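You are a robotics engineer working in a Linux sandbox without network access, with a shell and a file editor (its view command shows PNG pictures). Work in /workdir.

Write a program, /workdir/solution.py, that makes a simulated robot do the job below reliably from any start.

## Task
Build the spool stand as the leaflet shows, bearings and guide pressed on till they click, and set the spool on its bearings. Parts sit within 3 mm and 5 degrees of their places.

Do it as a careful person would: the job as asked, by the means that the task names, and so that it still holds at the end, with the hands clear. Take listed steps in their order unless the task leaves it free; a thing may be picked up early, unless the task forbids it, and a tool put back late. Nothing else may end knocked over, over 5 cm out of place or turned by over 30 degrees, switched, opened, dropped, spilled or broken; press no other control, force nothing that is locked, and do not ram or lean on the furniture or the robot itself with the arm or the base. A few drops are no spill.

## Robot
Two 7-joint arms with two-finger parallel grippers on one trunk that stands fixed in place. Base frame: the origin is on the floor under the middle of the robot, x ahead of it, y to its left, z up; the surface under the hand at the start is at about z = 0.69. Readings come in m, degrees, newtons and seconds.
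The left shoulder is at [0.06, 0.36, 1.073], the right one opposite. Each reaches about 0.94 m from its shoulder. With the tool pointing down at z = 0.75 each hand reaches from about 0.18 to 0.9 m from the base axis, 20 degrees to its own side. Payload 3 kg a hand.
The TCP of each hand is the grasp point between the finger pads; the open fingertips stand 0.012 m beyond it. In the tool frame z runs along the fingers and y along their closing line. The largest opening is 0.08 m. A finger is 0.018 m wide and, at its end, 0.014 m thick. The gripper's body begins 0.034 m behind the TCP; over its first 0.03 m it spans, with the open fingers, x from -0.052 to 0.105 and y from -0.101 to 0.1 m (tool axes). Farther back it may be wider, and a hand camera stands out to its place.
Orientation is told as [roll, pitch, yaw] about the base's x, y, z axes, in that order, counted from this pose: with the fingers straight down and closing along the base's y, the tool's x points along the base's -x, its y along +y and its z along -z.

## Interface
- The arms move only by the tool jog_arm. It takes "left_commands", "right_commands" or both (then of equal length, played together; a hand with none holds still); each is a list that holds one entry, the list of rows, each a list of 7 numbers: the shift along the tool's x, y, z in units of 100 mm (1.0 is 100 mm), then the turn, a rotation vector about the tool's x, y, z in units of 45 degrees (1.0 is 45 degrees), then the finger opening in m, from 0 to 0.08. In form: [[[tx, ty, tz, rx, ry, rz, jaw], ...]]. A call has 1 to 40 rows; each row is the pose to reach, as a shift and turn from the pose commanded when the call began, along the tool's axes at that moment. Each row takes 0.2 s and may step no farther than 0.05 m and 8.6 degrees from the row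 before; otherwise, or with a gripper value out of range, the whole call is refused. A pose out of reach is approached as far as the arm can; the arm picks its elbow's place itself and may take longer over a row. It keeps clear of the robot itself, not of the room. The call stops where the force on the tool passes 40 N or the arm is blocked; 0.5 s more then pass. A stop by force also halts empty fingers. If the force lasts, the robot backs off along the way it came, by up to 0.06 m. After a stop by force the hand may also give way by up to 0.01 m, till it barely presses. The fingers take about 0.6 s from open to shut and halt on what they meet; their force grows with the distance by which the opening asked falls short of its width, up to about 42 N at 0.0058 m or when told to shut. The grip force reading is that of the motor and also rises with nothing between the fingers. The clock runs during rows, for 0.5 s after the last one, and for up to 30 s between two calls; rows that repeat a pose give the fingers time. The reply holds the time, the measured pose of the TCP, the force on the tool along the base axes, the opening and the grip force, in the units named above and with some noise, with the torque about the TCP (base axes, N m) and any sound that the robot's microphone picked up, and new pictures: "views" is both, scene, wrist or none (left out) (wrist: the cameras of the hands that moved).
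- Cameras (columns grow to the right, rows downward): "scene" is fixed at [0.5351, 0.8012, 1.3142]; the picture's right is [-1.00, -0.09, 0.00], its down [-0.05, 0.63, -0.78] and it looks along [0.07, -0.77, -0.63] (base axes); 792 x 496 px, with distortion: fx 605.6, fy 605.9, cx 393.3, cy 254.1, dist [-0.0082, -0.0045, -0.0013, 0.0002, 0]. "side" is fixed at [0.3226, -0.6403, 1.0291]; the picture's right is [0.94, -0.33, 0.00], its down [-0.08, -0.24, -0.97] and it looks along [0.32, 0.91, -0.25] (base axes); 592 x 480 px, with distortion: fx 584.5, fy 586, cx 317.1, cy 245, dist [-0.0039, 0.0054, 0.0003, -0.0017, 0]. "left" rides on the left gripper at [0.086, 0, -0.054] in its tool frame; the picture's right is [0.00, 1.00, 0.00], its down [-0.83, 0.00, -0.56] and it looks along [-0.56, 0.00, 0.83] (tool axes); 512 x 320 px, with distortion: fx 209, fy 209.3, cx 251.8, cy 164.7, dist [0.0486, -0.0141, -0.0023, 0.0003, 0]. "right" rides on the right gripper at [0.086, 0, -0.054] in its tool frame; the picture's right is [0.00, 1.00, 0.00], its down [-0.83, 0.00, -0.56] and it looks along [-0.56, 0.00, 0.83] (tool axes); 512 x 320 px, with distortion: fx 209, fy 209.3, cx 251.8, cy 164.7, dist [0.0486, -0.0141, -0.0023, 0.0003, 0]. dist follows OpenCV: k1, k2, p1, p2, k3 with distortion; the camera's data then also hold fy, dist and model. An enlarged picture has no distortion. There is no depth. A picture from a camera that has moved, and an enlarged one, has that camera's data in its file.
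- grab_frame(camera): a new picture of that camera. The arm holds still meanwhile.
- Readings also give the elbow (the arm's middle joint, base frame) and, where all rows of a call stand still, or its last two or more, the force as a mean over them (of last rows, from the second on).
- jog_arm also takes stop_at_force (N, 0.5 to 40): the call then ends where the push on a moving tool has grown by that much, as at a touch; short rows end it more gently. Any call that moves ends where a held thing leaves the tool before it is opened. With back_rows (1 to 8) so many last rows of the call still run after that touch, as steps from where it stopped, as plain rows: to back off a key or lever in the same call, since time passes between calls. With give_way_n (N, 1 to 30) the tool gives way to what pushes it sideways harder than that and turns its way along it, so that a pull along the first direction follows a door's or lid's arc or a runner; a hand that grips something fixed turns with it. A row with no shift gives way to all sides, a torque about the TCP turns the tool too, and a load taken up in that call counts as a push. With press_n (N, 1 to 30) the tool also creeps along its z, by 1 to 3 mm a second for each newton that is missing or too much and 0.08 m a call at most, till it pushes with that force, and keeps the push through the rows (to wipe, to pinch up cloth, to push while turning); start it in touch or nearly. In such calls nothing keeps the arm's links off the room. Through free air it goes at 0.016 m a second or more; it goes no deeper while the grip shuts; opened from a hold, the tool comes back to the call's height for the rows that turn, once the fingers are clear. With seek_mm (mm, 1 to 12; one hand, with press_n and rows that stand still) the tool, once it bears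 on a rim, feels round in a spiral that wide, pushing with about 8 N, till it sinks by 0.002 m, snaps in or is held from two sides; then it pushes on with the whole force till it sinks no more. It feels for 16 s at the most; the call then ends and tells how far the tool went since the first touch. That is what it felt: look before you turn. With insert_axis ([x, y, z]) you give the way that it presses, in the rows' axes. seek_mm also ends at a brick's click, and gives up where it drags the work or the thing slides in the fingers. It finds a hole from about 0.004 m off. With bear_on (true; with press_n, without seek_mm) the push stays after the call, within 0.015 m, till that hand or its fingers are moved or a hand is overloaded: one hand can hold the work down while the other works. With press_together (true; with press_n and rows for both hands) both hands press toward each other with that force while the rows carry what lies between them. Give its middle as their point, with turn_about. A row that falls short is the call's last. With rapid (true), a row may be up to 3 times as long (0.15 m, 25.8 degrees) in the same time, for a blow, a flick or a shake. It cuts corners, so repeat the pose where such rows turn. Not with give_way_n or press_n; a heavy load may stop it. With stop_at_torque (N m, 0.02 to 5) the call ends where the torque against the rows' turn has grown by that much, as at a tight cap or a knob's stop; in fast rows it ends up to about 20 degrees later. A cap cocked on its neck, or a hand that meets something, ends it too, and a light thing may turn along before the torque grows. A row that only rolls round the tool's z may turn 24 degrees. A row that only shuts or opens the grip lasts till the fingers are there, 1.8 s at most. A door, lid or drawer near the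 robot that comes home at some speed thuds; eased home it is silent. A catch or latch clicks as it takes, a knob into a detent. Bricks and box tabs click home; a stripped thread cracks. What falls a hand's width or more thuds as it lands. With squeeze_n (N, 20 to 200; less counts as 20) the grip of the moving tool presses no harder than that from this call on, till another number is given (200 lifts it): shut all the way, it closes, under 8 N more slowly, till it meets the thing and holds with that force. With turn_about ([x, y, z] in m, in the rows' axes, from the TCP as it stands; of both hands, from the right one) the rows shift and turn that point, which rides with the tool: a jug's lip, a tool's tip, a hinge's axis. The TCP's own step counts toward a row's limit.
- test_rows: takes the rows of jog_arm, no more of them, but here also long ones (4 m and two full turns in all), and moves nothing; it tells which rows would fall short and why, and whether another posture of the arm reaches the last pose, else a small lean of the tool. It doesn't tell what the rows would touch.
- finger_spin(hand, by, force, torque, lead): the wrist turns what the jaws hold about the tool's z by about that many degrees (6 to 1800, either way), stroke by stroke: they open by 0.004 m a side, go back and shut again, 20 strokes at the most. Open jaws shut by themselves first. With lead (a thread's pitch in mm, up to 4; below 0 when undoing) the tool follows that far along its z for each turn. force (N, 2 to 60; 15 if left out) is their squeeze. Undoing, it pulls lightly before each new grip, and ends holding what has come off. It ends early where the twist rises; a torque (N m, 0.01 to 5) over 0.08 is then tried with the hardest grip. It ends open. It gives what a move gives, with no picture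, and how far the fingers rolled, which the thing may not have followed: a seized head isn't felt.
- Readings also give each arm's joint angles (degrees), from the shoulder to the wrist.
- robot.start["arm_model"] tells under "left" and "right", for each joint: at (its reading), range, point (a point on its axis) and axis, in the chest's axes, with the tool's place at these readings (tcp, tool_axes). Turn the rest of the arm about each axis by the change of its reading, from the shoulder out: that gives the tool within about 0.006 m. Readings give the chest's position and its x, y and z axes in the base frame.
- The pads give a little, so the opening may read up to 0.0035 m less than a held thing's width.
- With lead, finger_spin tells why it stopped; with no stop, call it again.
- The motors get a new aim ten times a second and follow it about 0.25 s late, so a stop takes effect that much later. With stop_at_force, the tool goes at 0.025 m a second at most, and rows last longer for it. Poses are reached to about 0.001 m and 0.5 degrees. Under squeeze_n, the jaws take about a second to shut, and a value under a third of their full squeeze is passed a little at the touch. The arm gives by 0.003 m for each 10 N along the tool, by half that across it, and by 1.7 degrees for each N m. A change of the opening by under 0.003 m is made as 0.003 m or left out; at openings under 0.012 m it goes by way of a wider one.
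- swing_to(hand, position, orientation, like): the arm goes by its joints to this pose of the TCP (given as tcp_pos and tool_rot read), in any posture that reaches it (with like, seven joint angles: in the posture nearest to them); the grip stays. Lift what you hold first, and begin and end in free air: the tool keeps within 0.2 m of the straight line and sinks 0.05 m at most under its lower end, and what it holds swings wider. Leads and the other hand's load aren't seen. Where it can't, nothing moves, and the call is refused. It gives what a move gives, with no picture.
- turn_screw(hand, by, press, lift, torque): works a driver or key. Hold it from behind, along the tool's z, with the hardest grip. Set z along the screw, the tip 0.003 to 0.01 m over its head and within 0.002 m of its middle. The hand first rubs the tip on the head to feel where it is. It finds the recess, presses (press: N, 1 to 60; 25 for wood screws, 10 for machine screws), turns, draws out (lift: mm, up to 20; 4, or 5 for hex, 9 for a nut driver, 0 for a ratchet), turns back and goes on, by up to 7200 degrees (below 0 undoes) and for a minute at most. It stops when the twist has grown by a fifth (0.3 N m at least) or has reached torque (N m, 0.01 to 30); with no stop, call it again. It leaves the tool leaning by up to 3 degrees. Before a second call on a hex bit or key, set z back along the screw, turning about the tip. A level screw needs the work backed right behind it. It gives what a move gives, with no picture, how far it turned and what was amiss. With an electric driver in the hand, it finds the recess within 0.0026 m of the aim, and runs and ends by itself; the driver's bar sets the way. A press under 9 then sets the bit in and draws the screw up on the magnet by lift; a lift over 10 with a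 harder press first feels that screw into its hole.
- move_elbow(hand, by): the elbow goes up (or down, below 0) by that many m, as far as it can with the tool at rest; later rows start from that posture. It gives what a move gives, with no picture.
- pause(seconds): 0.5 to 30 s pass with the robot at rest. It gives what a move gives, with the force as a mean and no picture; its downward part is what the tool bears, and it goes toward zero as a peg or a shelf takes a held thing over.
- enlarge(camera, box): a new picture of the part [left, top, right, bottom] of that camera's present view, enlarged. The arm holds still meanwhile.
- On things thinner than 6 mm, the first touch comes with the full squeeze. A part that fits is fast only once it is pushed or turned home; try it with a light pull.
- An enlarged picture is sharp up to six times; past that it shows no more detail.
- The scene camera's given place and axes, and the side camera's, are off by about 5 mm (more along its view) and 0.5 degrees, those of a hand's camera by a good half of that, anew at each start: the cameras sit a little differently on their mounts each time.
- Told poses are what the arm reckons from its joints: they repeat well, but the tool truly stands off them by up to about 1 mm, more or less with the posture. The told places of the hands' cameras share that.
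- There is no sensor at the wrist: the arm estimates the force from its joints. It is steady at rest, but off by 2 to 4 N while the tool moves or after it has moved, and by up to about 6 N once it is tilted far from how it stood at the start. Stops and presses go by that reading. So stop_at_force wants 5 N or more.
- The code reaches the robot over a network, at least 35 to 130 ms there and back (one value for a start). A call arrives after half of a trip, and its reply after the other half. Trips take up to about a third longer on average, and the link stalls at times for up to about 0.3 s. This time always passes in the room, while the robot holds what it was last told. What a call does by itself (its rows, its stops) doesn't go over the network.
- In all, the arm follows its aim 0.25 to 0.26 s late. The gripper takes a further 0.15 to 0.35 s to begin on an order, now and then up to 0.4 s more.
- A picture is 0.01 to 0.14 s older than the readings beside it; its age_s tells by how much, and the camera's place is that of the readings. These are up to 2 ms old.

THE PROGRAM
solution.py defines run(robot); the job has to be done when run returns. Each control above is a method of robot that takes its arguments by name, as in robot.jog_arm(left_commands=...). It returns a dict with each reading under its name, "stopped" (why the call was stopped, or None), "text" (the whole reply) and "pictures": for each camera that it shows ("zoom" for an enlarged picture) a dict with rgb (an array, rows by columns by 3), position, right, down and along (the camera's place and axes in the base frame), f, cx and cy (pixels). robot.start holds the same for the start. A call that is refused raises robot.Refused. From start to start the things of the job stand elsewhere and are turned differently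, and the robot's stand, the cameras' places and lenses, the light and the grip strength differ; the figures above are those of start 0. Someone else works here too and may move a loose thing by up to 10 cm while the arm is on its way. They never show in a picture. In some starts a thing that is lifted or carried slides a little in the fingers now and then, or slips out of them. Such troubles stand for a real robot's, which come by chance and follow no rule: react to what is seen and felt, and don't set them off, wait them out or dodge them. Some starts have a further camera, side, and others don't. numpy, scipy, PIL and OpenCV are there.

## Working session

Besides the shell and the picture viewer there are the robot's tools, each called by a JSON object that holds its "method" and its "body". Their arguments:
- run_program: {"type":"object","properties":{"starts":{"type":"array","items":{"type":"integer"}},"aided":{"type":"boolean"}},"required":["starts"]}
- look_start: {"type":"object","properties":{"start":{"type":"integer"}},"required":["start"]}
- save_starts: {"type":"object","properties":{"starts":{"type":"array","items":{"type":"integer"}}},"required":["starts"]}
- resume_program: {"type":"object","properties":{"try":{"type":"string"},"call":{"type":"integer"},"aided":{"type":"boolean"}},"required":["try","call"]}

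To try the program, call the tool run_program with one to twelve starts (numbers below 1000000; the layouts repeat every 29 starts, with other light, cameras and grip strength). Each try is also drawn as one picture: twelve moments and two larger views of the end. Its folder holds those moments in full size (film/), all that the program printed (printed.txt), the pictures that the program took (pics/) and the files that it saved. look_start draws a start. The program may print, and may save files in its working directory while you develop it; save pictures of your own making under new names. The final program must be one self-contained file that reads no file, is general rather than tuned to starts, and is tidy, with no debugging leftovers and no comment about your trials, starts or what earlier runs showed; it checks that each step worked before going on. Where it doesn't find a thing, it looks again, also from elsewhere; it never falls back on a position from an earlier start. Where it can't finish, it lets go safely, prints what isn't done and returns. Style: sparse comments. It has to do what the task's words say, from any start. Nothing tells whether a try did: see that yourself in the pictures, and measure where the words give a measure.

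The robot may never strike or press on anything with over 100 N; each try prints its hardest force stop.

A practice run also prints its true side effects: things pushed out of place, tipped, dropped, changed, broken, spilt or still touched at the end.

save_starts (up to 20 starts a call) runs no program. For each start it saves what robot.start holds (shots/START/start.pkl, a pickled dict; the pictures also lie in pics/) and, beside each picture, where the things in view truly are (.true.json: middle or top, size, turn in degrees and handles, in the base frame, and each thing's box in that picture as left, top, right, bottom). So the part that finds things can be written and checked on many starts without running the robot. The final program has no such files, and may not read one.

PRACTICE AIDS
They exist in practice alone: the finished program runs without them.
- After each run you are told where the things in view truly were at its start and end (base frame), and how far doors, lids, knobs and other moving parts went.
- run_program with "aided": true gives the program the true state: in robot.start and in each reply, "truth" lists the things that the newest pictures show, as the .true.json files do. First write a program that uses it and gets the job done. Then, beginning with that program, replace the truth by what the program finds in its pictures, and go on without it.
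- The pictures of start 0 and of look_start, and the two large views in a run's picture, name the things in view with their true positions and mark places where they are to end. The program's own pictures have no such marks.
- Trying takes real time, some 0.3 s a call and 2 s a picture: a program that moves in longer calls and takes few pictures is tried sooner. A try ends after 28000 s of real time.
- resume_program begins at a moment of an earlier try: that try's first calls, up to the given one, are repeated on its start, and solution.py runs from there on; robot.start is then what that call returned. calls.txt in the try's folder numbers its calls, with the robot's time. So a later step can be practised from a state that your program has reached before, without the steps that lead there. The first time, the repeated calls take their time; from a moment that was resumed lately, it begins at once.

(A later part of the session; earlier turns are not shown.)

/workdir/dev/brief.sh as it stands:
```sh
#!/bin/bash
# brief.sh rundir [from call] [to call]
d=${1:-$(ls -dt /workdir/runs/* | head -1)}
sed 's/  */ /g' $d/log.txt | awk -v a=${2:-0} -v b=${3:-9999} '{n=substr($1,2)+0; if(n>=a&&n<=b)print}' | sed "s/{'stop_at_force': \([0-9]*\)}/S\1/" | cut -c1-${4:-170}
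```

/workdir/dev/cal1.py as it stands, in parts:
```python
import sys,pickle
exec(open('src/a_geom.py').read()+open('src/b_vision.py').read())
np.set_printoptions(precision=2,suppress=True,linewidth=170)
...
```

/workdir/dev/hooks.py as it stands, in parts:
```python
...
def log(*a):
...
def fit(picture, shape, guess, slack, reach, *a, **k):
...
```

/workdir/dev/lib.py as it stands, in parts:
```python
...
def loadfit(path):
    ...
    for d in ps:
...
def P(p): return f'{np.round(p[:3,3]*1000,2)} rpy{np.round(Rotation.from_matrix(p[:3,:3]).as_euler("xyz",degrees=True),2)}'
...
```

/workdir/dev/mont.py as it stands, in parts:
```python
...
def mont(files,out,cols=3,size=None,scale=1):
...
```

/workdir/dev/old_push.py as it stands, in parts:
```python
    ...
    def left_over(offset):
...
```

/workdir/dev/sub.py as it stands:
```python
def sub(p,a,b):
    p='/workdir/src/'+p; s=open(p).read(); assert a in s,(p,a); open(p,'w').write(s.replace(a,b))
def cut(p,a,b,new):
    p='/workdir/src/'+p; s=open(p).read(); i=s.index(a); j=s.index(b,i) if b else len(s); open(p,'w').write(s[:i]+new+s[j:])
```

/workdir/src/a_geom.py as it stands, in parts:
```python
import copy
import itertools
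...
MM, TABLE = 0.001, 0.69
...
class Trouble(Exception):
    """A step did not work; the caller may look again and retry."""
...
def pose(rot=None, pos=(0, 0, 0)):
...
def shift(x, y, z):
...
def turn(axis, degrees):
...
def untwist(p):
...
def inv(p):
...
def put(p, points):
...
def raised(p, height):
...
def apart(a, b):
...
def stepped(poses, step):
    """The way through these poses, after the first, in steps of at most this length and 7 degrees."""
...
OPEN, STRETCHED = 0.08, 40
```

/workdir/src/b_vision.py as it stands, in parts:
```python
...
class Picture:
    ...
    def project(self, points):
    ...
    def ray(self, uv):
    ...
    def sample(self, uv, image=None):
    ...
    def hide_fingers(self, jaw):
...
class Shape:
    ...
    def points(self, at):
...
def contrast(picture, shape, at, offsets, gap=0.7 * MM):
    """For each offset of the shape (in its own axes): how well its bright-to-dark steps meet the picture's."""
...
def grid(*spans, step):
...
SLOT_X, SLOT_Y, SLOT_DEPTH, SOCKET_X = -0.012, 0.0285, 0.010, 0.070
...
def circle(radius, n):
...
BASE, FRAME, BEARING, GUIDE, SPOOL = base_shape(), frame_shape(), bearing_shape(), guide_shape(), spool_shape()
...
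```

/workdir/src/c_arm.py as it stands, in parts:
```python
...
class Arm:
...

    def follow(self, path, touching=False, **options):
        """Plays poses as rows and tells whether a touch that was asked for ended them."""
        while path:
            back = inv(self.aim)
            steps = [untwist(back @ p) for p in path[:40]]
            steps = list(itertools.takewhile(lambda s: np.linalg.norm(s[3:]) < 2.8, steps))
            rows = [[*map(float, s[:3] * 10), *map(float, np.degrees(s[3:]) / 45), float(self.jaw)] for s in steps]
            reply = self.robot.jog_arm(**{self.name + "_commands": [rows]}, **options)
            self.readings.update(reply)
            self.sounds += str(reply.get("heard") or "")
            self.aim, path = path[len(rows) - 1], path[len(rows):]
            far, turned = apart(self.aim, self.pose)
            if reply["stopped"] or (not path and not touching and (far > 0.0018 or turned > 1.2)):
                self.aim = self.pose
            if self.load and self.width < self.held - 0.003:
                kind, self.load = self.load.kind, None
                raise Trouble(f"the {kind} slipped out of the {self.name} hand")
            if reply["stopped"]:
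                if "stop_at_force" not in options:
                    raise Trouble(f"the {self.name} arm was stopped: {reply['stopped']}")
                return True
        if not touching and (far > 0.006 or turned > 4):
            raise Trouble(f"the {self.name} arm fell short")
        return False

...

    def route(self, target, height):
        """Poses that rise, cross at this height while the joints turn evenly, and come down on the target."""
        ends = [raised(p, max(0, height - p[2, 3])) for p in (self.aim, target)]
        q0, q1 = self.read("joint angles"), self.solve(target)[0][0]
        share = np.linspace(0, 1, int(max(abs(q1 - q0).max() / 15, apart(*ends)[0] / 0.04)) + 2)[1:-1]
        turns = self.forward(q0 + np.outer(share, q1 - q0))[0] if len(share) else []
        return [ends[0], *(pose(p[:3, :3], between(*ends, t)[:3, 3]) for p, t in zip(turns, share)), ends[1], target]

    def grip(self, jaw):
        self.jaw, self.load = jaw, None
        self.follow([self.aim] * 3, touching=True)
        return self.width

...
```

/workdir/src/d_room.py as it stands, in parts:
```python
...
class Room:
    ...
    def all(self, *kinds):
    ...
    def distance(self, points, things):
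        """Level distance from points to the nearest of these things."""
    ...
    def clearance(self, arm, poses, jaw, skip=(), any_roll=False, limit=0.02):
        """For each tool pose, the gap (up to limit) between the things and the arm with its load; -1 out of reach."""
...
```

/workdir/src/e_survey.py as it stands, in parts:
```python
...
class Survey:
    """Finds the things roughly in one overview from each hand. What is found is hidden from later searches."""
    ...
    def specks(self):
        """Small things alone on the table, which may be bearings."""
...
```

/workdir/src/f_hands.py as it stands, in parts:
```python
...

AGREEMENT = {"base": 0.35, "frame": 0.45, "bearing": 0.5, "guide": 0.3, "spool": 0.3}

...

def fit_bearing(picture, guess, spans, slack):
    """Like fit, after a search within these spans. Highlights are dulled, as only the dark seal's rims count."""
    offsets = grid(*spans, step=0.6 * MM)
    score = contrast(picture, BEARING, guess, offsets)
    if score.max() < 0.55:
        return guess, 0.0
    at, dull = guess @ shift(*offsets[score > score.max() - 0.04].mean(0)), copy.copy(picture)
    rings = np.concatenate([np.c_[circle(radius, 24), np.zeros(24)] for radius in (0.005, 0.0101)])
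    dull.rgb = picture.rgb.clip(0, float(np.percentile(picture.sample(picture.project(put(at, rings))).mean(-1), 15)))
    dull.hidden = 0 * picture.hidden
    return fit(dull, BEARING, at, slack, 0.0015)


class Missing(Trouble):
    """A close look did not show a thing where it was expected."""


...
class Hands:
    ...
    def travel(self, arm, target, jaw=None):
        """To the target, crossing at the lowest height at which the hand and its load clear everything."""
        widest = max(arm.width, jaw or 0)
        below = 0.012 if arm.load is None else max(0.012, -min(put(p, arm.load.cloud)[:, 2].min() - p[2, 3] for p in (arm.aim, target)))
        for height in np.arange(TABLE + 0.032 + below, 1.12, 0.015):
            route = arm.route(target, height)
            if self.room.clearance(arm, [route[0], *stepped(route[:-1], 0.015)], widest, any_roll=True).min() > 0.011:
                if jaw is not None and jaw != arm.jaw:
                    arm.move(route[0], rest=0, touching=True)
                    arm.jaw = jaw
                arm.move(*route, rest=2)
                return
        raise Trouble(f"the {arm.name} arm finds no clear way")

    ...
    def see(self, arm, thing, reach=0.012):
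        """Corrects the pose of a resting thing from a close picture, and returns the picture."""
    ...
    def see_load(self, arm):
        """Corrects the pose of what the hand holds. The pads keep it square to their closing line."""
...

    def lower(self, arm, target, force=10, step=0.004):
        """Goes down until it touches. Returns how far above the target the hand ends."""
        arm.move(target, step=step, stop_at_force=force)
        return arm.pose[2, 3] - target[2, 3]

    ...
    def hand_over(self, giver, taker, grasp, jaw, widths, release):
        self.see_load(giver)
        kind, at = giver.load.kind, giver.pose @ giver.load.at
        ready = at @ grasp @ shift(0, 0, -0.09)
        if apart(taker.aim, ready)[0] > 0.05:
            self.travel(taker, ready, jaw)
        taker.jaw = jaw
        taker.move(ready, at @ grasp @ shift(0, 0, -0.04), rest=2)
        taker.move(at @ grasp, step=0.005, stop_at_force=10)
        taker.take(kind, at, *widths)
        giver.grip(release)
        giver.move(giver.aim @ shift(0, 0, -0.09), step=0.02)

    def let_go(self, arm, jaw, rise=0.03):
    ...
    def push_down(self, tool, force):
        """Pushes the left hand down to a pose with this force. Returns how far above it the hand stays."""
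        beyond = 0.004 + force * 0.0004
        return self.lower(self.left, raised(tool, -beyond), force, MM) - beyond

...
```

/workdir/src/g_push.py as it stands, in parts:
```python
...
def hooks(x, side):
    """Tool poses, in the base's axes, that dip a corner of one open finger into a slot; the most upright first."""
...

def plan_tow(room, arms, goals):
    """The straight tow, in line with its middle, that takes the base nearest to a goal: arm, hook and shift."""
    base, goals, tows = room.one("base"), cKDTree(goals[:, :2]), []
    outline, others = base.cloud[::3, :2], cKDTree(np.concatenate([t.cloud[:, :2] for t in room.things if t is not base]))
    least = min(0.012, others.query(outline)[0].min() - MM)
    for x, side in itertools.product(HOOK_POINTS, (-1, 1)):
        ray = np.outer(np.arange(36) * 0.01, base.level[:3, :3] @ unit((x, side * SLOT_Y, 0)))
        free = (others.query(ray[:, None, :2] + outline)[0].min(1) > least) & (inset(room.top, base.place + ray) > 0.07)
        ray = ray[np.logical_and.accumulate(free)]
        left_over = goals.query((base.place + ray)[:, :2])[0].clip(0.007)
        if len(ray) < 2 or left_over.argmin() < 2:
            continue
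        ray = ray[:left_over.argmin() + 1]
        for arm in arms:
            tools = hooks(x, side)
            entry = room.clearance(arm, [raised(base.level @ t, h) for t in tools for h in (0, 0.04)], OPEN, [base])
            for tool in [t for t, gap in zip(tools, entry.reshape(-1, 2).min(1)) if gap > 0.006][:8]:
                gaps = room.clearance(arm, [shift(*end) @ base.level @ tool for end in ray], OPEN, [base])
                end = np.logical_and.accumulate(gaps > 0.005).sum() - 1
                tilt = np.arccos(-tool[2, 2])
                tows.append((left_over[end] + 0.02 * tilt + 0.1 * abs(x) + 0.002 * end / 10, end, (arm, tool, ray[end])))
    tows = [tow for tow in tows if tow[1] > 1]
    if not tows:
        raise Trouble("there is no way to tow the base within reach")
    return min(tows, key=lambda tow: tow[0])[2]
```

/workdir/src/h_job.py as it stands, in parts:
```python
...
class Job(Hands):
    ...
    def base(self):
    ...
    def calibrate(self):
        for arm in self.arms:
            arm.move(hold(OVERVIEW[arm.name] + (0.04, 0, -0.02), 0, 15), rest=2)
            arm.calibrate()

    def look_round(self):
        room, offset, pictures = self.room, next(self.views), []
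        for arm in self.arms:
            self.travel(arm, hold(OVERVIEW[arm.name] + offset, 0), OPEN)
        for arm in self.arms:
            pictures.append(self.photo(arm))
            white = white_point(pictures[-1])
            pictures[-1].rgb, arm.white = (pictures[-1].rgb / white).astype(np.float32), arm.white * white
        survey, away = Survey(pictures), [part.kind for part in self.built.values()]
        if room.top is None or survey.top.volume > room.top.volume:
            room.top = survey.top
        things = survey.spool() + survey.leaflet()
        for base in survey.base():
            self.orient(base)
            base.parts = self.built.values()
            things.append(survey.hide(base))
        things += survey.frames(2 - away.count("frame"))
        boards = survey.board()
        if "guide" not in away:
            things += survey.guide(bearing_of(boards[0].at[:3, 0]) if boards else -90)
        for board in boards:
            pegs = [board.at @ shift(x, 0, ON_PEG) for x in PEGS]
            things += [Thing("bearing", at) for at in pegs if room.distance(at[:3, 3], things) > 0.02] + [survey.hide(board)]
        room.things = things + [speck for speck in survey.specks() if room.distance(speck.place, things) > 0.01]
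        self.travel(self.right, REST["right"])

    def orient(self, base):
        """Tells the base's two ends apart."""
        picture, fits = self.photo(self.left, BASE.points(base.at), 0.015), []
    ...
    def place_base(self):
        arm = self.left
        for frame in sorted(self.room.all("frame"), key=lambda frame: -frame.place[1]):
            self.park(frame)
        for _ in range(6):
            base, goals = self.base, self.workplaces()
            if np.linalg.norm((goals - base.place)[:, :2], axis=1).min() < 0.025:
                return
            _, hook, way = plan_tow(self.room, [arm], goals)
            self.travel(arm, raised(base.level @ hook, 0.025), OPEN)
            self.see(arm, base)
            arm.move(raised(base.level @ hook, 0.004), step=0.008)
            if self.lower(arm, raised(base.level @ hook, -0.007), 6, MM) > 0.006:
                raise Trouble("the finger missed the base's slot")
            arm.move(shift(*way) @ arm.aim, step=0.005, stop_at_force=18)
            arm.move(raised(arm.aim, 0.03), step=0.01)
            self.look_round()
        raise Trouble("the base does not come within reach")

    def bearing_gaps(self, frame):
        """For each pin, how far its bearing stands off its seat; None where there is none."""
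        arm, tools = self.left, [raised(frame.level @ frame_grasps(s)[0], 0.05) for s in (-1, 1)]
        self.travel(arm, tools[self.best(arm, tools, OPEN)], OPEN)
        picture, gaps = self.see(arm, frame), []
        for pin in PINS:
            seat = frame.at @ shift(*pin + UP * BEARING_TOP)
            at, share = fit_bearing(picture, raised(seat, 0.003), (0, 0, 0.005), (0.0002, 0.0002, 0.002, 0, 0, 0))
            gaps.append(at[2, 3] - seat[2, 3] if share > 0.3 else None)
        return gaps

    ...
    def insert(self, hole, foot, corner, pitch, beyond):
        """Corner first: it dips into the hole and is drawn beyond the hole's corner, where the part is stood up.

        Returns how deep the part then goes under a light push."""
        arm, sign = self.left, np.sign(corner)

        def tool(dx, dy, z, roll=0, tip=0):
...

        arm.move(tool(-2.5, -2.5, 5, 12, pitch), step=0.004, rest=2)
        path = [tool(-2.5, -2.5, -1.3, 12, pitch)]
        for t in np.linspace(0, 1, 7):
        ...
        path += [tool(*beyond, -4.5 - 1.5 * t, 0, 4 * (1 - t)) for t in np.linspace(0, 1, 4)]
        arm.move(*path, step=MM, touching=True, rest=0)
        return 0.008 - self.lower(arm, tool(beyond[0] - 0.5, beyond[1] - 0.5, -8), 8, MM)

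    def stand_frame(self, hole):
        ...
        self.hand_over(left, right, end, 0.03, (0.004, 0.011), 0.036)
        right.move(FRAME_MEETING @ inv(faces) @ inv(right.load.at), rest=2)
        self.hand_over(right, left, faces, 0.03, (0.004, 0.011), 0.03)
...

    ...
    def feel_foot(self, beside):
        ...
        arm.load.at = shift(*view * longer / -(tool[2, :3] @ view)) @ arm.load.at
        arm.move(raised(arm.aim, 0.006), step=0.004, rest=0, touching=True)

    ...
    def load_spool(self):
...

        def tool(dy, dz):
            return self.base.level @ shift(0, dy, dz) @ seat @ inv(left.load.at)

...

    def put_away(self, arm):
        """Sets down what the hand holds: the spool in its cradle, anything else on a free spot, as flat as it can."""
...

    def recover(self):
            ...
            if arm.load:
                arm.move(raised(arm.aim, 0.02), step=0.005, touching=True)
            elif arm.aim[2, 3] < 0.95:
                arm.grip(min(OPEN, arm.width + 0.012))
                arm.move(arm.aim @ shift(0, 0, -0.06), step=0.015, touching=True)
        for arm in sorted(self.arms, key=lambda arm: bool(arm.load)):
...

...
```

```bash
cd /workdir/dev; python3 - <<'E'
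from sub import *
cut('c_arm.py','    def follow(self','    def route(','''    def play(self, path, **options):
        """Plays poses as rows and tells whether the touch that was asked for ended them."""
        while path:
            back = inv(self.aim)
            steps = list(itertools.takewhile(lambda s: np.linalg.norm(s[3:]) < 2.8, (untwist(back @ p) for p in path[:40])))
            rows = [[*map(float, s[:3] * 10), *map(float, np.degrees(s[3:]) / 45), float(self.jaw)] for s in steps]
            reply = self.robot.jog_arm(**{self.name + "_commands": [rows]}, **options)
            self.readings.update(reply)
            self.sounds += str(reply.get("heard") or "")
            played, path = [self.aim, *path[:len(rows)]], path[len(rows):]
            self.aim = played[-1]
            if reply["stopped"]:
                self.aim = min(stepped(played, 0.0003), key=lambda p: np.dot(apart(p, self.pose), (1, 0.0003)))
            if self.load and self.width < self.held - 0.003:
                kind, self.load = self.load.kind, None
                raise Trouble(f"the {kind} slipped out of the {self.name} hand")
            if reply["stopped"]:
                if "stop_at_force" not in options:
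                    raise Trouble(f"the {self.name} arm was stopped: {reply['stopped']}")
                return True
        return False

    def feel(self, *targets, step, **options):
        """A move that may meet something and stay off its target."""
        return self.play(stepped([self.aim, *targets], step) + [targets[-1]], **options)

    def move(self, *targets, step=0.035):
        """A move through free air, corrected till the hand is there."""
        for _ in range(3):
            self.play(stepped([self.aim, *targets], step) + [targets[-1]] * 2)
            far, turned = apart(self.aim, self.pose)
            if far < 0.0012 and turned < 1:
                return
            self.aim, targets = self.pose, targets[-1:]
        if far > 0.005 or turned > 3:
            raise Trouble(f"the {self.name} arm fell short")

''')
sub('c_arm.py','self.follow([self.aim] * 3, touching=True)','self.play([self.aim] * 3)')
cut('f_hands.py','def fit_bearing','class Missing','''def fit_bearing(picture, guess, spans, slack):
    """Like fit, after a search within these spans. The metal may look brighter or darker than the even seal."""
    offsets = grid(*spans, step=0.6 * MM)
    score = contrast(picture, BEARING, guess, offsets)
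    if score.max() < 0.4:
        return guess, 0.0
    at, plain = guess @ shift(*offsets[score > score.max() - 0.04].mean(0)), copy.copy(picture)
    light = np.log(cv2.GaussianBlur(picture.rgb.mean(-1), None, 0.7) + 6)
    seal = np.median(picture.sample(picture.project(put(at, circle(0.0076, 24) @ [X, Y])), light))
    plain.rgb, plain.hidden = np.dstack([20 + 200 * abs(light - seal).clip(0, 0.9)] * 3), 0 * picture.hidden
    return fit(plain, BEARING, at, slack, 0.0015)


''')
sub('f_hands.py','''        for height in np.arange(TABLE + 0.032 + below, 1.12, 0.015):''','''        for height in np.arange(max(TABLE + 0.032 + below, min(target[2, 3], 0.9)), 1.12, 0.015):''')
sub('f_hands.py','''                if jaw is not None and jaw != arm.jaw:
                    arm.move(route[0], rest=0, touching=True)
                    arm.jaw = jaw
                arm.move(*route, rest=2)
                return
''','''                if jaw is not None and jaw != arm.jaw:
                    arm.feel(route[0], step=0.03)
                    arm.jaw = jaw
                return arm.move(*route)
''')
sub('f_hands.py','arm.move(target, step=step, stop_at_force=force)','arm.feel(target, step=step, stop_at_force=force)')
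sub('f_hands.py','at @ grasp @ shift(0, 0, -0.04), rest=2)','at @ grasp @ shift(0, 0, -0.04))')
sub('f_hands.py','taker.move(at @ grasp, step=0.005, stop_at_force=10)','taker.feel(at @ grasp, step=0.005, stop_at_force=10)')
sub('f_hands.py','force * 0.0004','force * 0.0006')
sub('f_hands.py','"bearing": 0.5,','"bearing": 0.55,')
sub('h_job.py','0, 15), rest=2)','0, 15))')
sub('h_job.py','arm.move(shift(*way) @ arm.aim, step=0.005','arm.feel(shift(*way) @ arm.aim, step=0.005')
sub('h_job.py','if share > 0.3 else None','if share > AGREEMENT["bearing"] else None')
sub('h_job.py','step=0.004, rest=2)','step=0.004)')
sub('h_job.py','arm.move(*path, step=MM, touching=True, rest=0)','arm.feel(*path, step=MM)')
sub('h_job.py','inv(right.load.at), rest=2)','inv(right.load.at))')
sub('h_job.py','arm.move(raised(arm.aim, 0.006), step=0.004, rest=0, touching=True)','arm.feel(raised(arm.aim, 0.006), step=0.004)')
sub('h_job.py','arm.move(raised(arm.aim, 0.02), step=0.005, touching=True)','arm.feel(raised(arm.aim, 0.02), step=0.005)')
sub('h_job.py','arm.move(arm.aim @ shift(0, 0, -0.06), step=0.015, touching=True)','arm.feel(arm.aim @ shift(0, 0, -0.06), step=0.015)')
sub('h_job.py','''        room.things = things + [speck for speck in survey.specks() if room.distance(speck.place, things) > 0.01]
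''','''        room.things = things + [speck for speck in survey.specks() if room.distance(speck.place, things) > 0.01]
        for guide in room.all("guide"):
            with contextlib.suppress(Missing):
                self.see(min(self.arms, key=lambda arm: apart(arm.aim, guide.at)[0]), guide)
''')
sub('a_geom.py','import copy','import contextlib\nimport copy')
sub('h_job.py','plan_tow(self.room, [arm], goals)','plan_tow(self.room, arm, goals)')
sub('h_job.py','_, hook, way = plan_tow','hook, way = plan_tow')
cut('g_push.py','        for arm in arms:','    tows = [tow for','''        tools = hooks(x, side)
        entry = room.clearance(arm, [raised(base.level @ t, h) for t in tools for h in (0, 0.04)], OPEN, [base])
        for tool in [t for t, gap in zip(tools, entry.reshape(-1, 2).min(1)) if gap > 0.006][:8]:
            gaps = room.clearance(arm, [shift(*end) @ base.level @ tool for end in ray], OPEN, [base])
            end = np.logical_and.accumulate(gaps > 0.005).sum() - 1
            tilt = np.arccos(-tool[2, 2])
            tows.append((left_over[end] + 0.02 * tilt + 0.1 * abs(x) + 0.0002 * end, end, (tool, ray[end])))
''')
sub('g_push.py','room, arms, goals','room, arm, goals')
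sub('g_push.py',': arm, hook and shift',': hook and shift')
E
grep -n "rest=\|touching" ../src/*.py; cat >> hooks.py <<'E'
_play = Arm.play
def play(self, path, **o):
    r = _play(self, path, **o)
    d = self.pose[:3, 3] - self.aim[:3, 3]
    log('      off', np.round(d * 1000, 1), round(apart(self.aim, self.pose)[1], 1))
    return r
Arm.play = play
E
cd ..; dev/mk.sh dev/hooks.py dev/x_run.py
```

```text
(no output)
```

{"method": "run_program", "body": {"starts": [1,0], "aided": true}}

```text
start 1: the program ran to its end; ended at 504 s after 232 calls; force stops 0; side effects: none; picture: runs/026_start1/film.png
truly, at the start (base frame, m): stand base middle [0.752, 0.034, 0.698], turned 53.0 degrees; side frame middle [0.581, 0.32, 0.699], turned 69.0 degrees; side frame middle [0.739, 0.278, 0.699], turned 94.0 degrees; sample spool middle [0.763, -0.164, 0.766], turned -19.0 degrees; ball bearing middle [0.555, 0.164, 0.705], turned -86.0 degrees; ball bearing middle [0.558, 0.111, 0.705], turned -86.0 degrees; ball bearing middle [0.561, 0.058, 0.705], turned -86.0 degrees; ball bearing middle [0.565, 0.005, 0.705], turned -86.0 degrees; filament guide middle [0.568, -0.048, 0.733], turned -86.0 degrees; spool cradle middle [0.763, -0.164, 0.698], turned -19.0 degrees; peg board middle [0.561, 0.058, 0.699], turned -86.0 degrees
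truly, at the end (base frame, m): stand base middle [0.709, 0.252, 0.698], turned 63.0 degrees; side frame middle [0.683, 0.253, 0.721], turned 63.0 degrees; side frame middle [0.71, 0.369, 0.707], turned -11.0 degrees; sample spool middle [0.763, -0.164, 0.766], turned -19.0 degrees; ball bearing middle [0.667, 0.213, 0.724], turned -118.0 degrees; ball bearing middle [0.706, 0.288, 0.724], turned -118.0 degrees; ball bearing middle [0.752, 0.366, 0.709], turned -38.0 degrees; ball bearing middle [0.669, 0.381, 0.709], turned 111.0 degrees; filament guide middle [0.568, -0.048, 0.733], turned -86.0 degrees; peg board middle [0.561, 0.058, 0.699], turned -86.0 degrees; leaflet middle [1.02, 0.033, 0.823], turned -85.0 degrees
truly, parts that move: spare teaching panel stop button slides from 0 (shut) to 5 (open) mm: 0 at the start, 0 to 0 on the way, 0 at the end
the first frame: the frame slipped out of the left hand
the second frame: the bearing slipped out of the left hand
the second frame: the frame slipped out of the left hand

start 0: the program ran to its end; ended at 647 s after 291 calls; force stops 0; side effects: none; picture: runs/026_start0/film.png
truly, at the start (base frame, m): stand base middle [0.706, 0.13, 0.698], turned -111.0 degrees; side frame middle [0.541, 0.195, 0.699], turned -16.0 degrees; side frame middle [0.603, 0.361, 0.699], turned 157.0 degrees; sample spool middle [0.668, -0.139, 0.766], turned -11.0 degrees; ball bearing middle [0.527, 0.108, 0.705], turned -82.0 degrees; ball bearing middle [0.534, 0.056, 0.705], turned -82.0 degrees; ball bearing middle [0.541, 0.003, 0.705], turned -82.0 degrees; ball bearing middle [0.548, -0.049, 0.705], turned -82.0 degrees; filament guide middle [0.555, -0.102, 0.733], turned -82.0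 degrees; spool cradle middle [0.668, -0.139, 0.698], turned -11.0 degrees; peg board middle [0.541, 0.003, 0.699], turned -82.0 degrees
truly, at the end (base frame, m): stand base middle [0.628, 0.234, 0.698], turned -101.0 degrees; side frame middle [0.605, 0.251, 0.722], turned 79.0 degrees; side frame middle [0.655, 0.241, 0.722], turned -101.0 degrees; sample spool middle [0.609, 0.25, 0.77], turned 83.0 degrees; ball bearing middle [0.659, 0.283, 0.725], turned 77.0 degrees; ball bearing middle [0.643, 0.2, 0.725], turned 76.0 degrees; ball bearing middle [0.601, 0.209, 0.725], turned 76.0 degrees; ball bearing middle [0.617, 0.291, 0.725], turned 72.0 degrees; filament guide middle [0.614, 0.165, 0.735], turned 79.0 degrees; roller middle [0.765, -0.539, 0.749], turned -90.0 degrees
truly, parts that move: spare teaching panel stop button slides from 0 (shut) to 5 (open) mm: 0 at the start, 0 to 0 on the way, 0 at the end
depth 0.007199999999999977
guide 0.0006000000000000241 snap
spool 0.011927348071708036
```

```bash
cd /workdir; dev/brief.sh runs/026_start0 262 | grep -v "off \[-\?0\.[0-9] *-\?0\.[0-9] *-\?0\.[0-9]" | cut -c1-150; ls runs/026_start0/fit*.jpg | tail -3; python3 dev/mont.py /tmp/m.png 3 1 $(ls runs/026_start0/fit*.jpg | tail -6)
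```

```text
[262] jog l t=580.5 [629.2 160.9 784.6] [ -0.3 29.9 -11.1] F [ 1.8 -2.5 -0.5] w 0.0096 q [ 0 84 5] 
[262] off [-0.3 -0.2 1.1] 0.4
[262] >> see_load left
[263] fit79 teal share 0.80 [630.89 160.72 717.24] rpy[ 0.04 0.16 79.11] moved [ 0.31 -1. -5.87] [ 0.46 0.28 -0.05]
[264] fit80 blue share 1.00 [627.16 232.2 706.11] rpy[ 0.19 0.01 -100.78] moved [0.28 0.06 0.11] [0.19 0.01 0.09]
[265] jog l t=582.1 [628.3 160.4 780.4] [ 0.2 29.5 -10.8] F [-0.9 0. -0.6] w 0.0096 q [ 0 84 5] 
[265] off [ 0.3 -0. 1. ] 0.4
[265] >> lower left 6 0.001
[266] jog l t=585.9 [628.3 160.2 767.6] [ 0.2 29.5 -10.8] F [-0.1 -0.6 3.4] w 0.0096 q [ 0 84 5] S6 
[266] off [ 0.3 -0.2 2.2] 0.4
[266] << lower [2.24]
[267] jog l t=587.1 [627.8 160.2 772.3] [ 0.2 29.5 -10.8] F [-0.8 0.8 -1. ] w 0.0096 q [ 0 84 5] 
[267] >> insert 12 
[268] jog l t=589.5 [606.1 175.5 773.1] [-12. 17.2 -17.1] F [-0.3 -0.1 -0.5] w 0.0096 q [ 4 105 -7] 
[268] off [0.2 0.1 1.1] 0.3
[269] jog l t=598.1 [613.8 165.2 766.7] [ -0.8 29.7 -11.2] F [-2.3 -0.3 9.4] w 0.0096 q [ 0 88 4] 
[270] jog l t=599.0 [613.8 164. 766.5] [ 0.4 29.6 -10.6] F [-1.7 -1.1 9.2] w 0.0096 q [ 0 88 5] 
[270] off [ 1. -1.1 4.9] 0.5
[270] >> lower left 8 0.001
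[271] jog l t=600.4 [613.6 164.6 760.4] [ 0.3 29.6 -10.7] F [ 1.2 -0.3 1.8] w 0.0096 q [ 0 88 5] S8 
[271] << lower [0.8]
[271] >> lower left 34 0.001
[272] jog l t=604.9 [614.6 164. 757.4] [ -0.1 29.3 -10.8] F [ 0. -1. 2.7] w 0.0096 q [ 0 88 5] HEARD {'heard': 'snap'} S34 heard: snap | stopped in ro
[272] off [ 1.4 -0.5 -0. ] 0.5
[272] << lower [25.0]
[273] jog l t=606.5 [613.9 164.6 756.3] [ 0.4 29.5 -10.6] F [ 0.3 0.2 -1. ] w 0.0296 q [ 0 88 5] 
[273] off [ 0.7 0.1 -1.1] 0.5
[274] jog l t=608.5 [612.7 164.6 796.3] [ 0.4 29.5 -10.6] F [-0.4 -0.7 -0.3] w 0.0296 q [ 0 90 5] 
[274] off [-0.5 0.1 -1.1] 0.5
[275] jog l t=609.6 [613.5 164.3 797.8] [ -0.3 29.8 -10.9] F [ 0.5 -0.6 -0.6] w 0.0296 q [ 0 89 5] 
[275] off [ 0.3 -0.2 0.4] 0.2
[275] >> load_spool
[275] >> pick left spool 0.08 
[276] jog l t=611.2 [613.8 164.4 866.3] [ -0.3 29.8 -10.9] F [ 0.1 -1.2 0.1] w 0.0296 q [ 0 90 5] 
[276] off [ 0.6 -0.1 0.5] 0.2
[277] jog l t=616.4 [ 664.7 -140.4 866.6] [ 0. 0.2 -11.6] F [-1.6 0.8 -0.4] w 0.08 q [ 2 55 28] 
[277] off [ 0.1 -0.2 0.8] 0.2
[278] fit81 purple share 0.99 [ 667.92 -139.55 765.53] rpy[ -0.07 -0.03 -11.09] moved [ 3.13 1.29 -0.47] [-0.07 -0.03 0.56]
[279] jog l t=617.7 [ 667.9 -139.7 858.5] [ -0.1 0.2 -11.1] F [-0.7 -1. -0.7] w 0.08 q [ 2 53 29] 
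[279] off [-0. -0.1 0.7] 0.2
[279] >> lower left 
[280] jog l t=620.5 [ 668.3 -139.9 820.7] [ -0.1 0.2 -11.1] F [-1.3 -0.7 0.4] w 0.08 q [ 2 52 29] S10 
[280] off [ 0.4 -0.3 0.7] 0.2
[280] << lower [0.7]
[281] jog l t=622.8 [ 668.3 -139.8 820.7] [ -0.2 0.2 -11.1] F [-1.7 -0.2 0.2] w 0.0458 q [ 2 52 29] 
[281] off [ 0.4 -0.2 0.7] 0.3
[282] jog l t=625.0 [ 668.2 -139.5 850.8] [ -0.1 0.2 -11.1] F [-1.1 0.4 -4.1] w 0.0458 q [ 2 53 29] 
[283] jog l t=630.8 [719. 227.6 897.5] [-0.2 0.3 78.9] F [-1.3 -0.5 -3. ] w 0.0458 q [-16 98 82] 
[283] off [ 0.9 0.1 -0.2] 0.3
[284] fit82 blue share 0.98 [627.07 233.47 706.01] rpy[ 0.01 0.07 -101.09] moved [-1.24 -0.32 0.01] [ 0.01 0.07 -0.32]
[284] >> see_load left
[285] fit83 purple share 0.60 [718.72 226.67 842.73] rpy[-0.02 -0.01 79.21] moved [-0.54 -0.13 -0.07] [-0.08 -0.01 0.3 ]
[286] jog l t=633.9 [630. 246.5 878. ] [ 0. 0.4 78.5] F [-1.9 0.5 -4.4] w 0.0458 q [-17 120 81] 
[286] >> lower left 8 0.002
[287] jog l t=637.0 [631.6 245.6 859.7] [-0.1 0.4 78.5] F [-1. -0.6 -1.1] w 0.0458 q [-16 120 81] S8 stopped in row 13 (left hand): touch
[287] off [ 1.9 -0.6 -0. ] 0.2
[287] << lower [16.93]
[288] jog l t=638.7 [630.3 246. 859.9] [ 0. 0.4 78.4] F [-0.7 0.2 1.4] w 0.08 q [-16 120 81] 
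[288] off [ 0.6 -0.2 0.2] 0.3
[289] jog l t=640.9 [630.5 246.7 919. ] [-0.1 0.3 78.5] F [-1.4 1.5 -1.2] w 0.08 q [-18 119 83] 
[289] off [ 0.8 0.5 -0.7] 0.1
[290] jog l t=642.1 [629.4 245.3 920.1] [-0.1 0.4 78.5] F [-1.2 0.6 -0.7] w 0.08 q [-18 120 83] 
[291] jog l t=647.1 [ 449.8 499.2 1000.5] [0.1 0.2 0.2] F [-0.5 -0.6 -0.8] w 0.08 q [-30 148 -9] 
runs/026_start0/fit081_0.jpg
runs/026_start0/fit082_0.jpg
runs/026_start0/fit083_0.jpg
```

View /tmp/m.png

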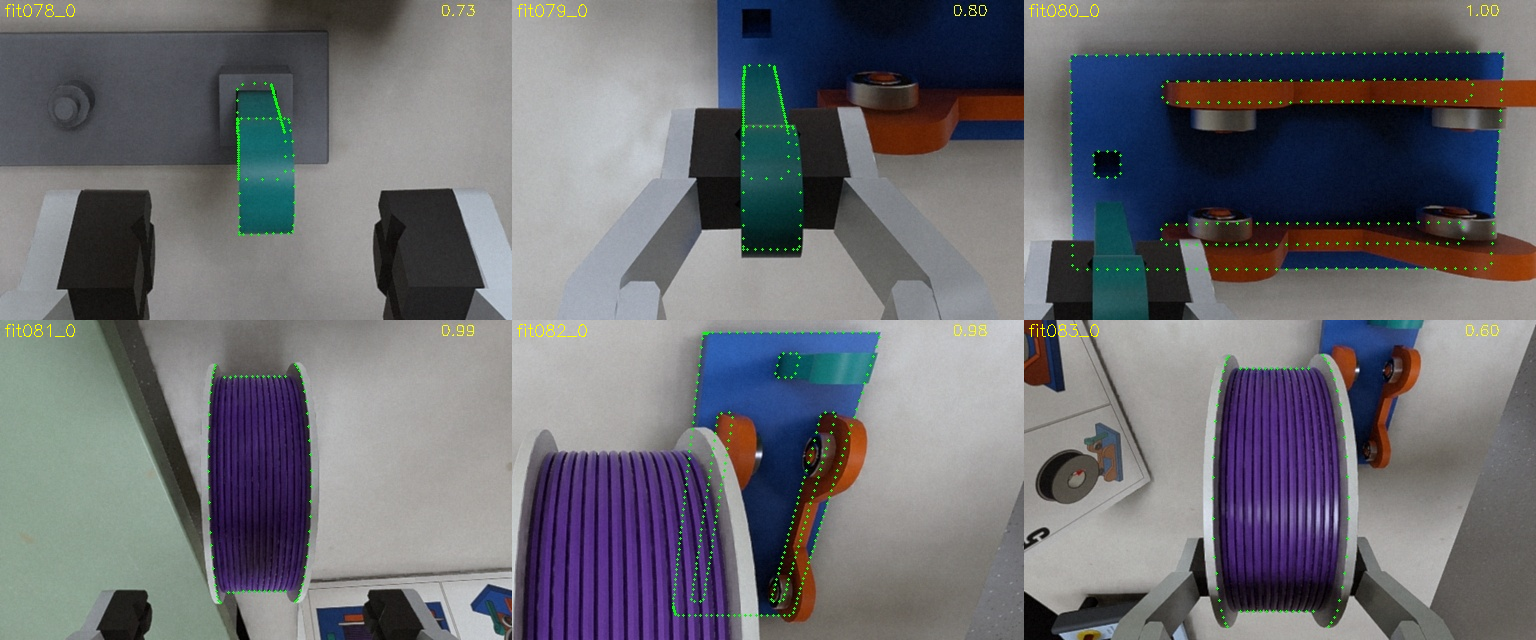

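```bash
cd /workdir; grep -v "      off" runs/026_start1/log.txt | grep -B7 "left the tool" | grep -v "fit[0-9]" | sed 's/  */ /g' | cut -c1-190;  grep -h "off" runs/026_start*/log.txt | wc -l
```

```text
[22] jog l t=37.4 [738.7 235.8 711.9] [-0.2 0.1 3.8] F [ 0.1 -0.4 0.2] w 0.0357 q [ 3 87 16] {'stop_at_force': 10} 
[22] << lower [-0.1]
[23] jog l t=39.0 [738.7 235.9 711.9] [-0.2 0. 3.8] F [-0.1 -0.3 0.4] w 0.0067 q [ 3 87 16] 
[24] jog l t=41.3 [738.3 235.8 741.6] [-0.3 0.1 3.8] F [ 0.9 1.1 -2.2] w 0.0067 q [ 3 89 16] 
[24] >> set_down left 
[25] jog l t=45.4 [698.1 458.7 731.9] [-0.4 0.2 14.9] F [0.2 1.3 0.1] w 0.0068 q [ 0 101 5] 
[25] >> lower left 7 0.003
[26] jog l t=46.0 [698.1 458.8 730.8] [-0.4 0.2 14.9] F [-0.5 1.5 0. ] w 0.0 q [ 0 101 5] {'stop_at_force': 7} stopped in row 1 (left hand): the held thing left the tool; the commanded pose 
--
[149] jog l t=318.6 [561.9 58.5 730.3] [ 0. 0.1 49.1] F [ 0. -0.1 0.5] w 0.0401 q [ 0 115 79] 
[149] >> lower left 
[150] jog l t=320.4 [561.4 58.6 713.3] [ 0. 0.1 49.1] F [1. 0.6 1. ] w 0.0401 q [ 0 114 79] {'stop_at_force': 10} 
[150] << lower [-0.2]
[151] jog l t=322.2 [561.3 58.7 713.2] [ 0. 0.1 49.1] F [1.2 0.6 1. ] w 0.0213 q [ 0 114 79] 
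[152] jog l t=324.5 [561.8 58.8 742.9] [ 0. 0.1 49.1] F [ 1.3 1.5 -1.5] w 0.0213 q [ 0 116 79] 
[152] >> set_bearing frame 
[153] jog l t=330.1 [700.2 461.2 731. ] [ 0. 0. 89.3] F [ 0.8 0.5 -0.5] w 0.0 q [-10 100 71] stopped in row 25 (left hand): the held thing left the tool; the commanded pose is now the measur
--
[228] jog l t=490.8 [711.2 505.8 730.6] [ 0. 0.1 103.5] F [-0.1 0.9 -0.5] w 0.0363 q [-29 93 68] 
[228] >> lower left 
[229] jog l t=493.0 [711.1 505.7 703.4] [ 0. 0.1 103.5] F [0.6 0.9 1.1] w 0.0363 q [-27 91 68] {'stop_at_force': 10} 
[229] << lower [-0.1]
[230] jog l t=494.9 [711.1 505.7 703.4] [ 0. 0.1 103.5] F [0.8 0.9 1.1] w 0.0192 q [-27 91 68] 
[231] jog l t=497.1 [711.4 505.2 733.2] [ 0. 0.1 103.5] F [ 0.4 1. -3.6] w 0.0192 q [-29 93 68] 
[232] jog l t=503.5 [705. 347. 840.2] [-27.6 -3.7 -15.5] F [0.3 3.3 0.9] w 0.0 q [ -1 98 -44] HEARD {'heard': 'thud'} heard: thud | stopped in row 30 (left hand): the held thing left the too
404
```

View /workdir/runs/026_start1/film.png

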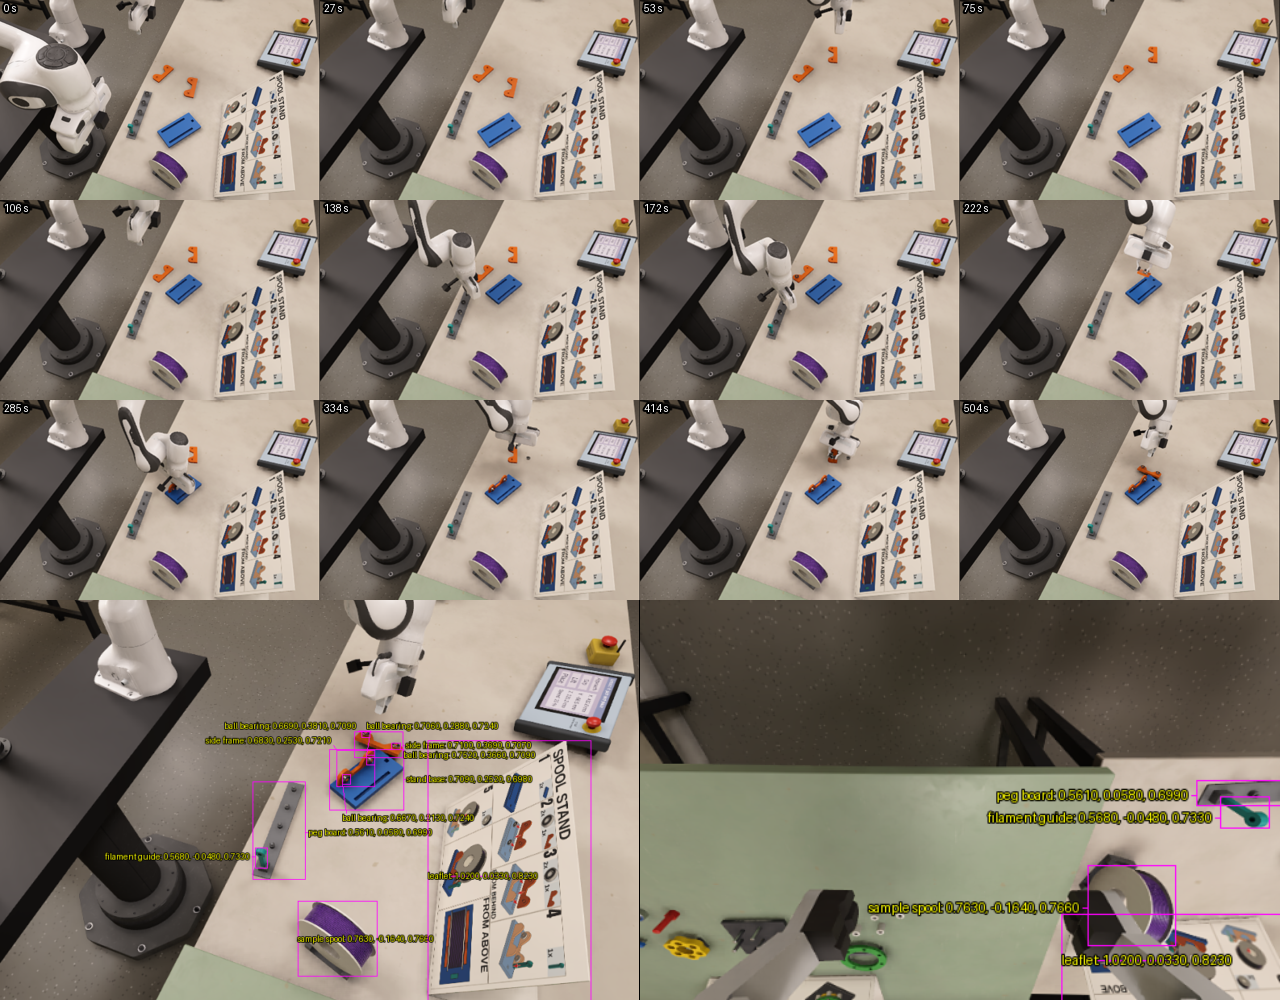

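```bash
cd /workdir/dev; python3 - <<'E'
from sub import *
cut('h_job.py','        def tool(dy, dz):','    def put_away','''        for side in (1, -1, 1, -1):
            pivot = np.array([SLOT_X, side * 0.023, 0.025])

            def tool(out, up, roll):
                tilt = shift(*pivot + (0, side * out * MM, up * MM)) @ turn("x", -side * roll) @ shift(*-pivot)
                return self.base.level @ tilt @ seat @ inv(left.load.at)

            self.travel(left, tool(90, 50, 0))
            self.see(left, self.base)
            self.see_load(left)
            left.move(tool(0, 50, 12), tool(-4, 24, 12), step=0.015)
            left.feel(tool(-4, 7.5, 12), tool(3.5, 7.5, 12), tool(3.5, 7.5, 0), tool(0.5, 5, 0), step=0.0015)
            if self.lower(left, tool(0.3, -7, 0), 7, MM) < 0.011:
                return self.let_go(left, OPEN, 0.06)
            left.move(tool(0, 50, 0), step=0.005)
        raise Trouble("the spool does not go between the frames")

''')
E
grep -n "fit7[0-9]\|ROOM" ../runs/025_start0/log.txt | cut -c1-200 | tail -12; cat > t_speck.py <<'E'
from lib import *
ps=[loadfit(f'/workdir/runs/025_start0/fit0{n}.pkl')[0][0] for n in (68,70)]
for p in ps: p.hidden[:]=0; p.hide_fingers(0.08); print(P(p.hand))
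s=Survey(ps)
mont([p.rgb[:,:,::-1].astype(np.uint8) for p in ps]+[np.dstack([b*255]*3).astype(np.uint8) for b in s.bare],'/tmp/m.png',2,scale=1.4)
print(s.top.points[s.top.vertices])
E
python3 t_speck.py
```

```text
87:[51] ROOM spool[ 664 -138]-11 cradle[ 664 -138]-11 leaflet[868  80]-6 base[683 137]-115 frame[557 415]-180 frame[726 476]15 guide[ 556 -104]-82 bearing[525 113]-82 bearing[533  60]-82 bearing[540  
306:[183] ROOM spool[ 665 -140]-12 cradle[ 665 -140]-12 leaflet[872 100]-8 base[684 135]-115 frame[728 476]14 guide[ 552 -100]-84 bearing[529 109]-84 bearing[534  57]-84 bearing[540   4]-84 bearing[54
360:[212] fit70 blue share 0.67 [684.04 134.89 706.  ] rpy[   0.      0.   -115.09] moved [-1.71  7.93  0.  ] [ 0.    0.   -5.09]
361:[212] fit71 blue share 0.55 [679.03 134.07 706.  ] rpy[ 0.    0.   64.91] moved [-0.78 -3.51  0.  ] [ 0.    0.   -5.09]
362:[212] fit72 blue share 0.65 [679.1  134.15 706.  ] rpy[   0.      0.   -115.07] moved [0.68 3.54 0.  ] [ 0.    0.   -5.07]
363:[213] fit73 blue share 0.60 [684.92 135.13 706.  ] rpy[   0.      0.   -115.03] moved [-0.59  0.7   0.  ] [0.   0.   0.05]
364:[213] fit74 blue share 0.50 [684.92 135.14 706.  ] rpy[ 0.    0.   64.97] moved [ 0.6  -0.69  0.  ] [0.   0.   0.05]
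365:[213] fit75 orange share 1.00 [728.3 476.5 694. ] rpy[ 0.    0.   14.03] moved [ 1.81 -2.15  0.  ] [0.   0.   2.03]
366:[213] fit76 orange share 0.95 [724.31 474.78 694.  ] rpy[ 0.   0.  14.2] moved [-2.45 -2.99  0.  ] [0.  0.  2.2]
368:[214] ROOM spool[ 666 -138]-10 cradle[ 666 -138]-10 leaflet[872  96]-7 base[685 135]-115 frame[728 476]14 guide[ 560 -104]-82 bearing[525 105]-82 bearing[533  52]-82 bearing[540   0]-82 bearing[54
374:[216] fit77 orange share 0.94 [727.8  476.44 693.87] rpy[-0.05 -0.19 14.05] moved [-0.5   0.06 -0.13] [-0.05 -0.19  0.03]
375:[216] fit78 None share 1.00 [680.44 493.57 704.63] rpy[-0.05 -0.19 14.05] moved [ 0.25  0.12 -0.68] [0. 0. 0.]
[ 490.4   39.5 1079.8] rpy[179.93   0.1  179.99]
[ 490.8  397.4 1078.1] rpy[ 179.87    0.   -179.69]
[[ 1.02  0.82]
 [ 0.46  0.82]
 [ 0.45  0.52]
 [ 0.45 -0.2 ]
 [ 0.82 -0.31]
 [ 0.83 -0.31]
 [ 1.04 -0.2 ]
 [ 1.04  0.54]]
```

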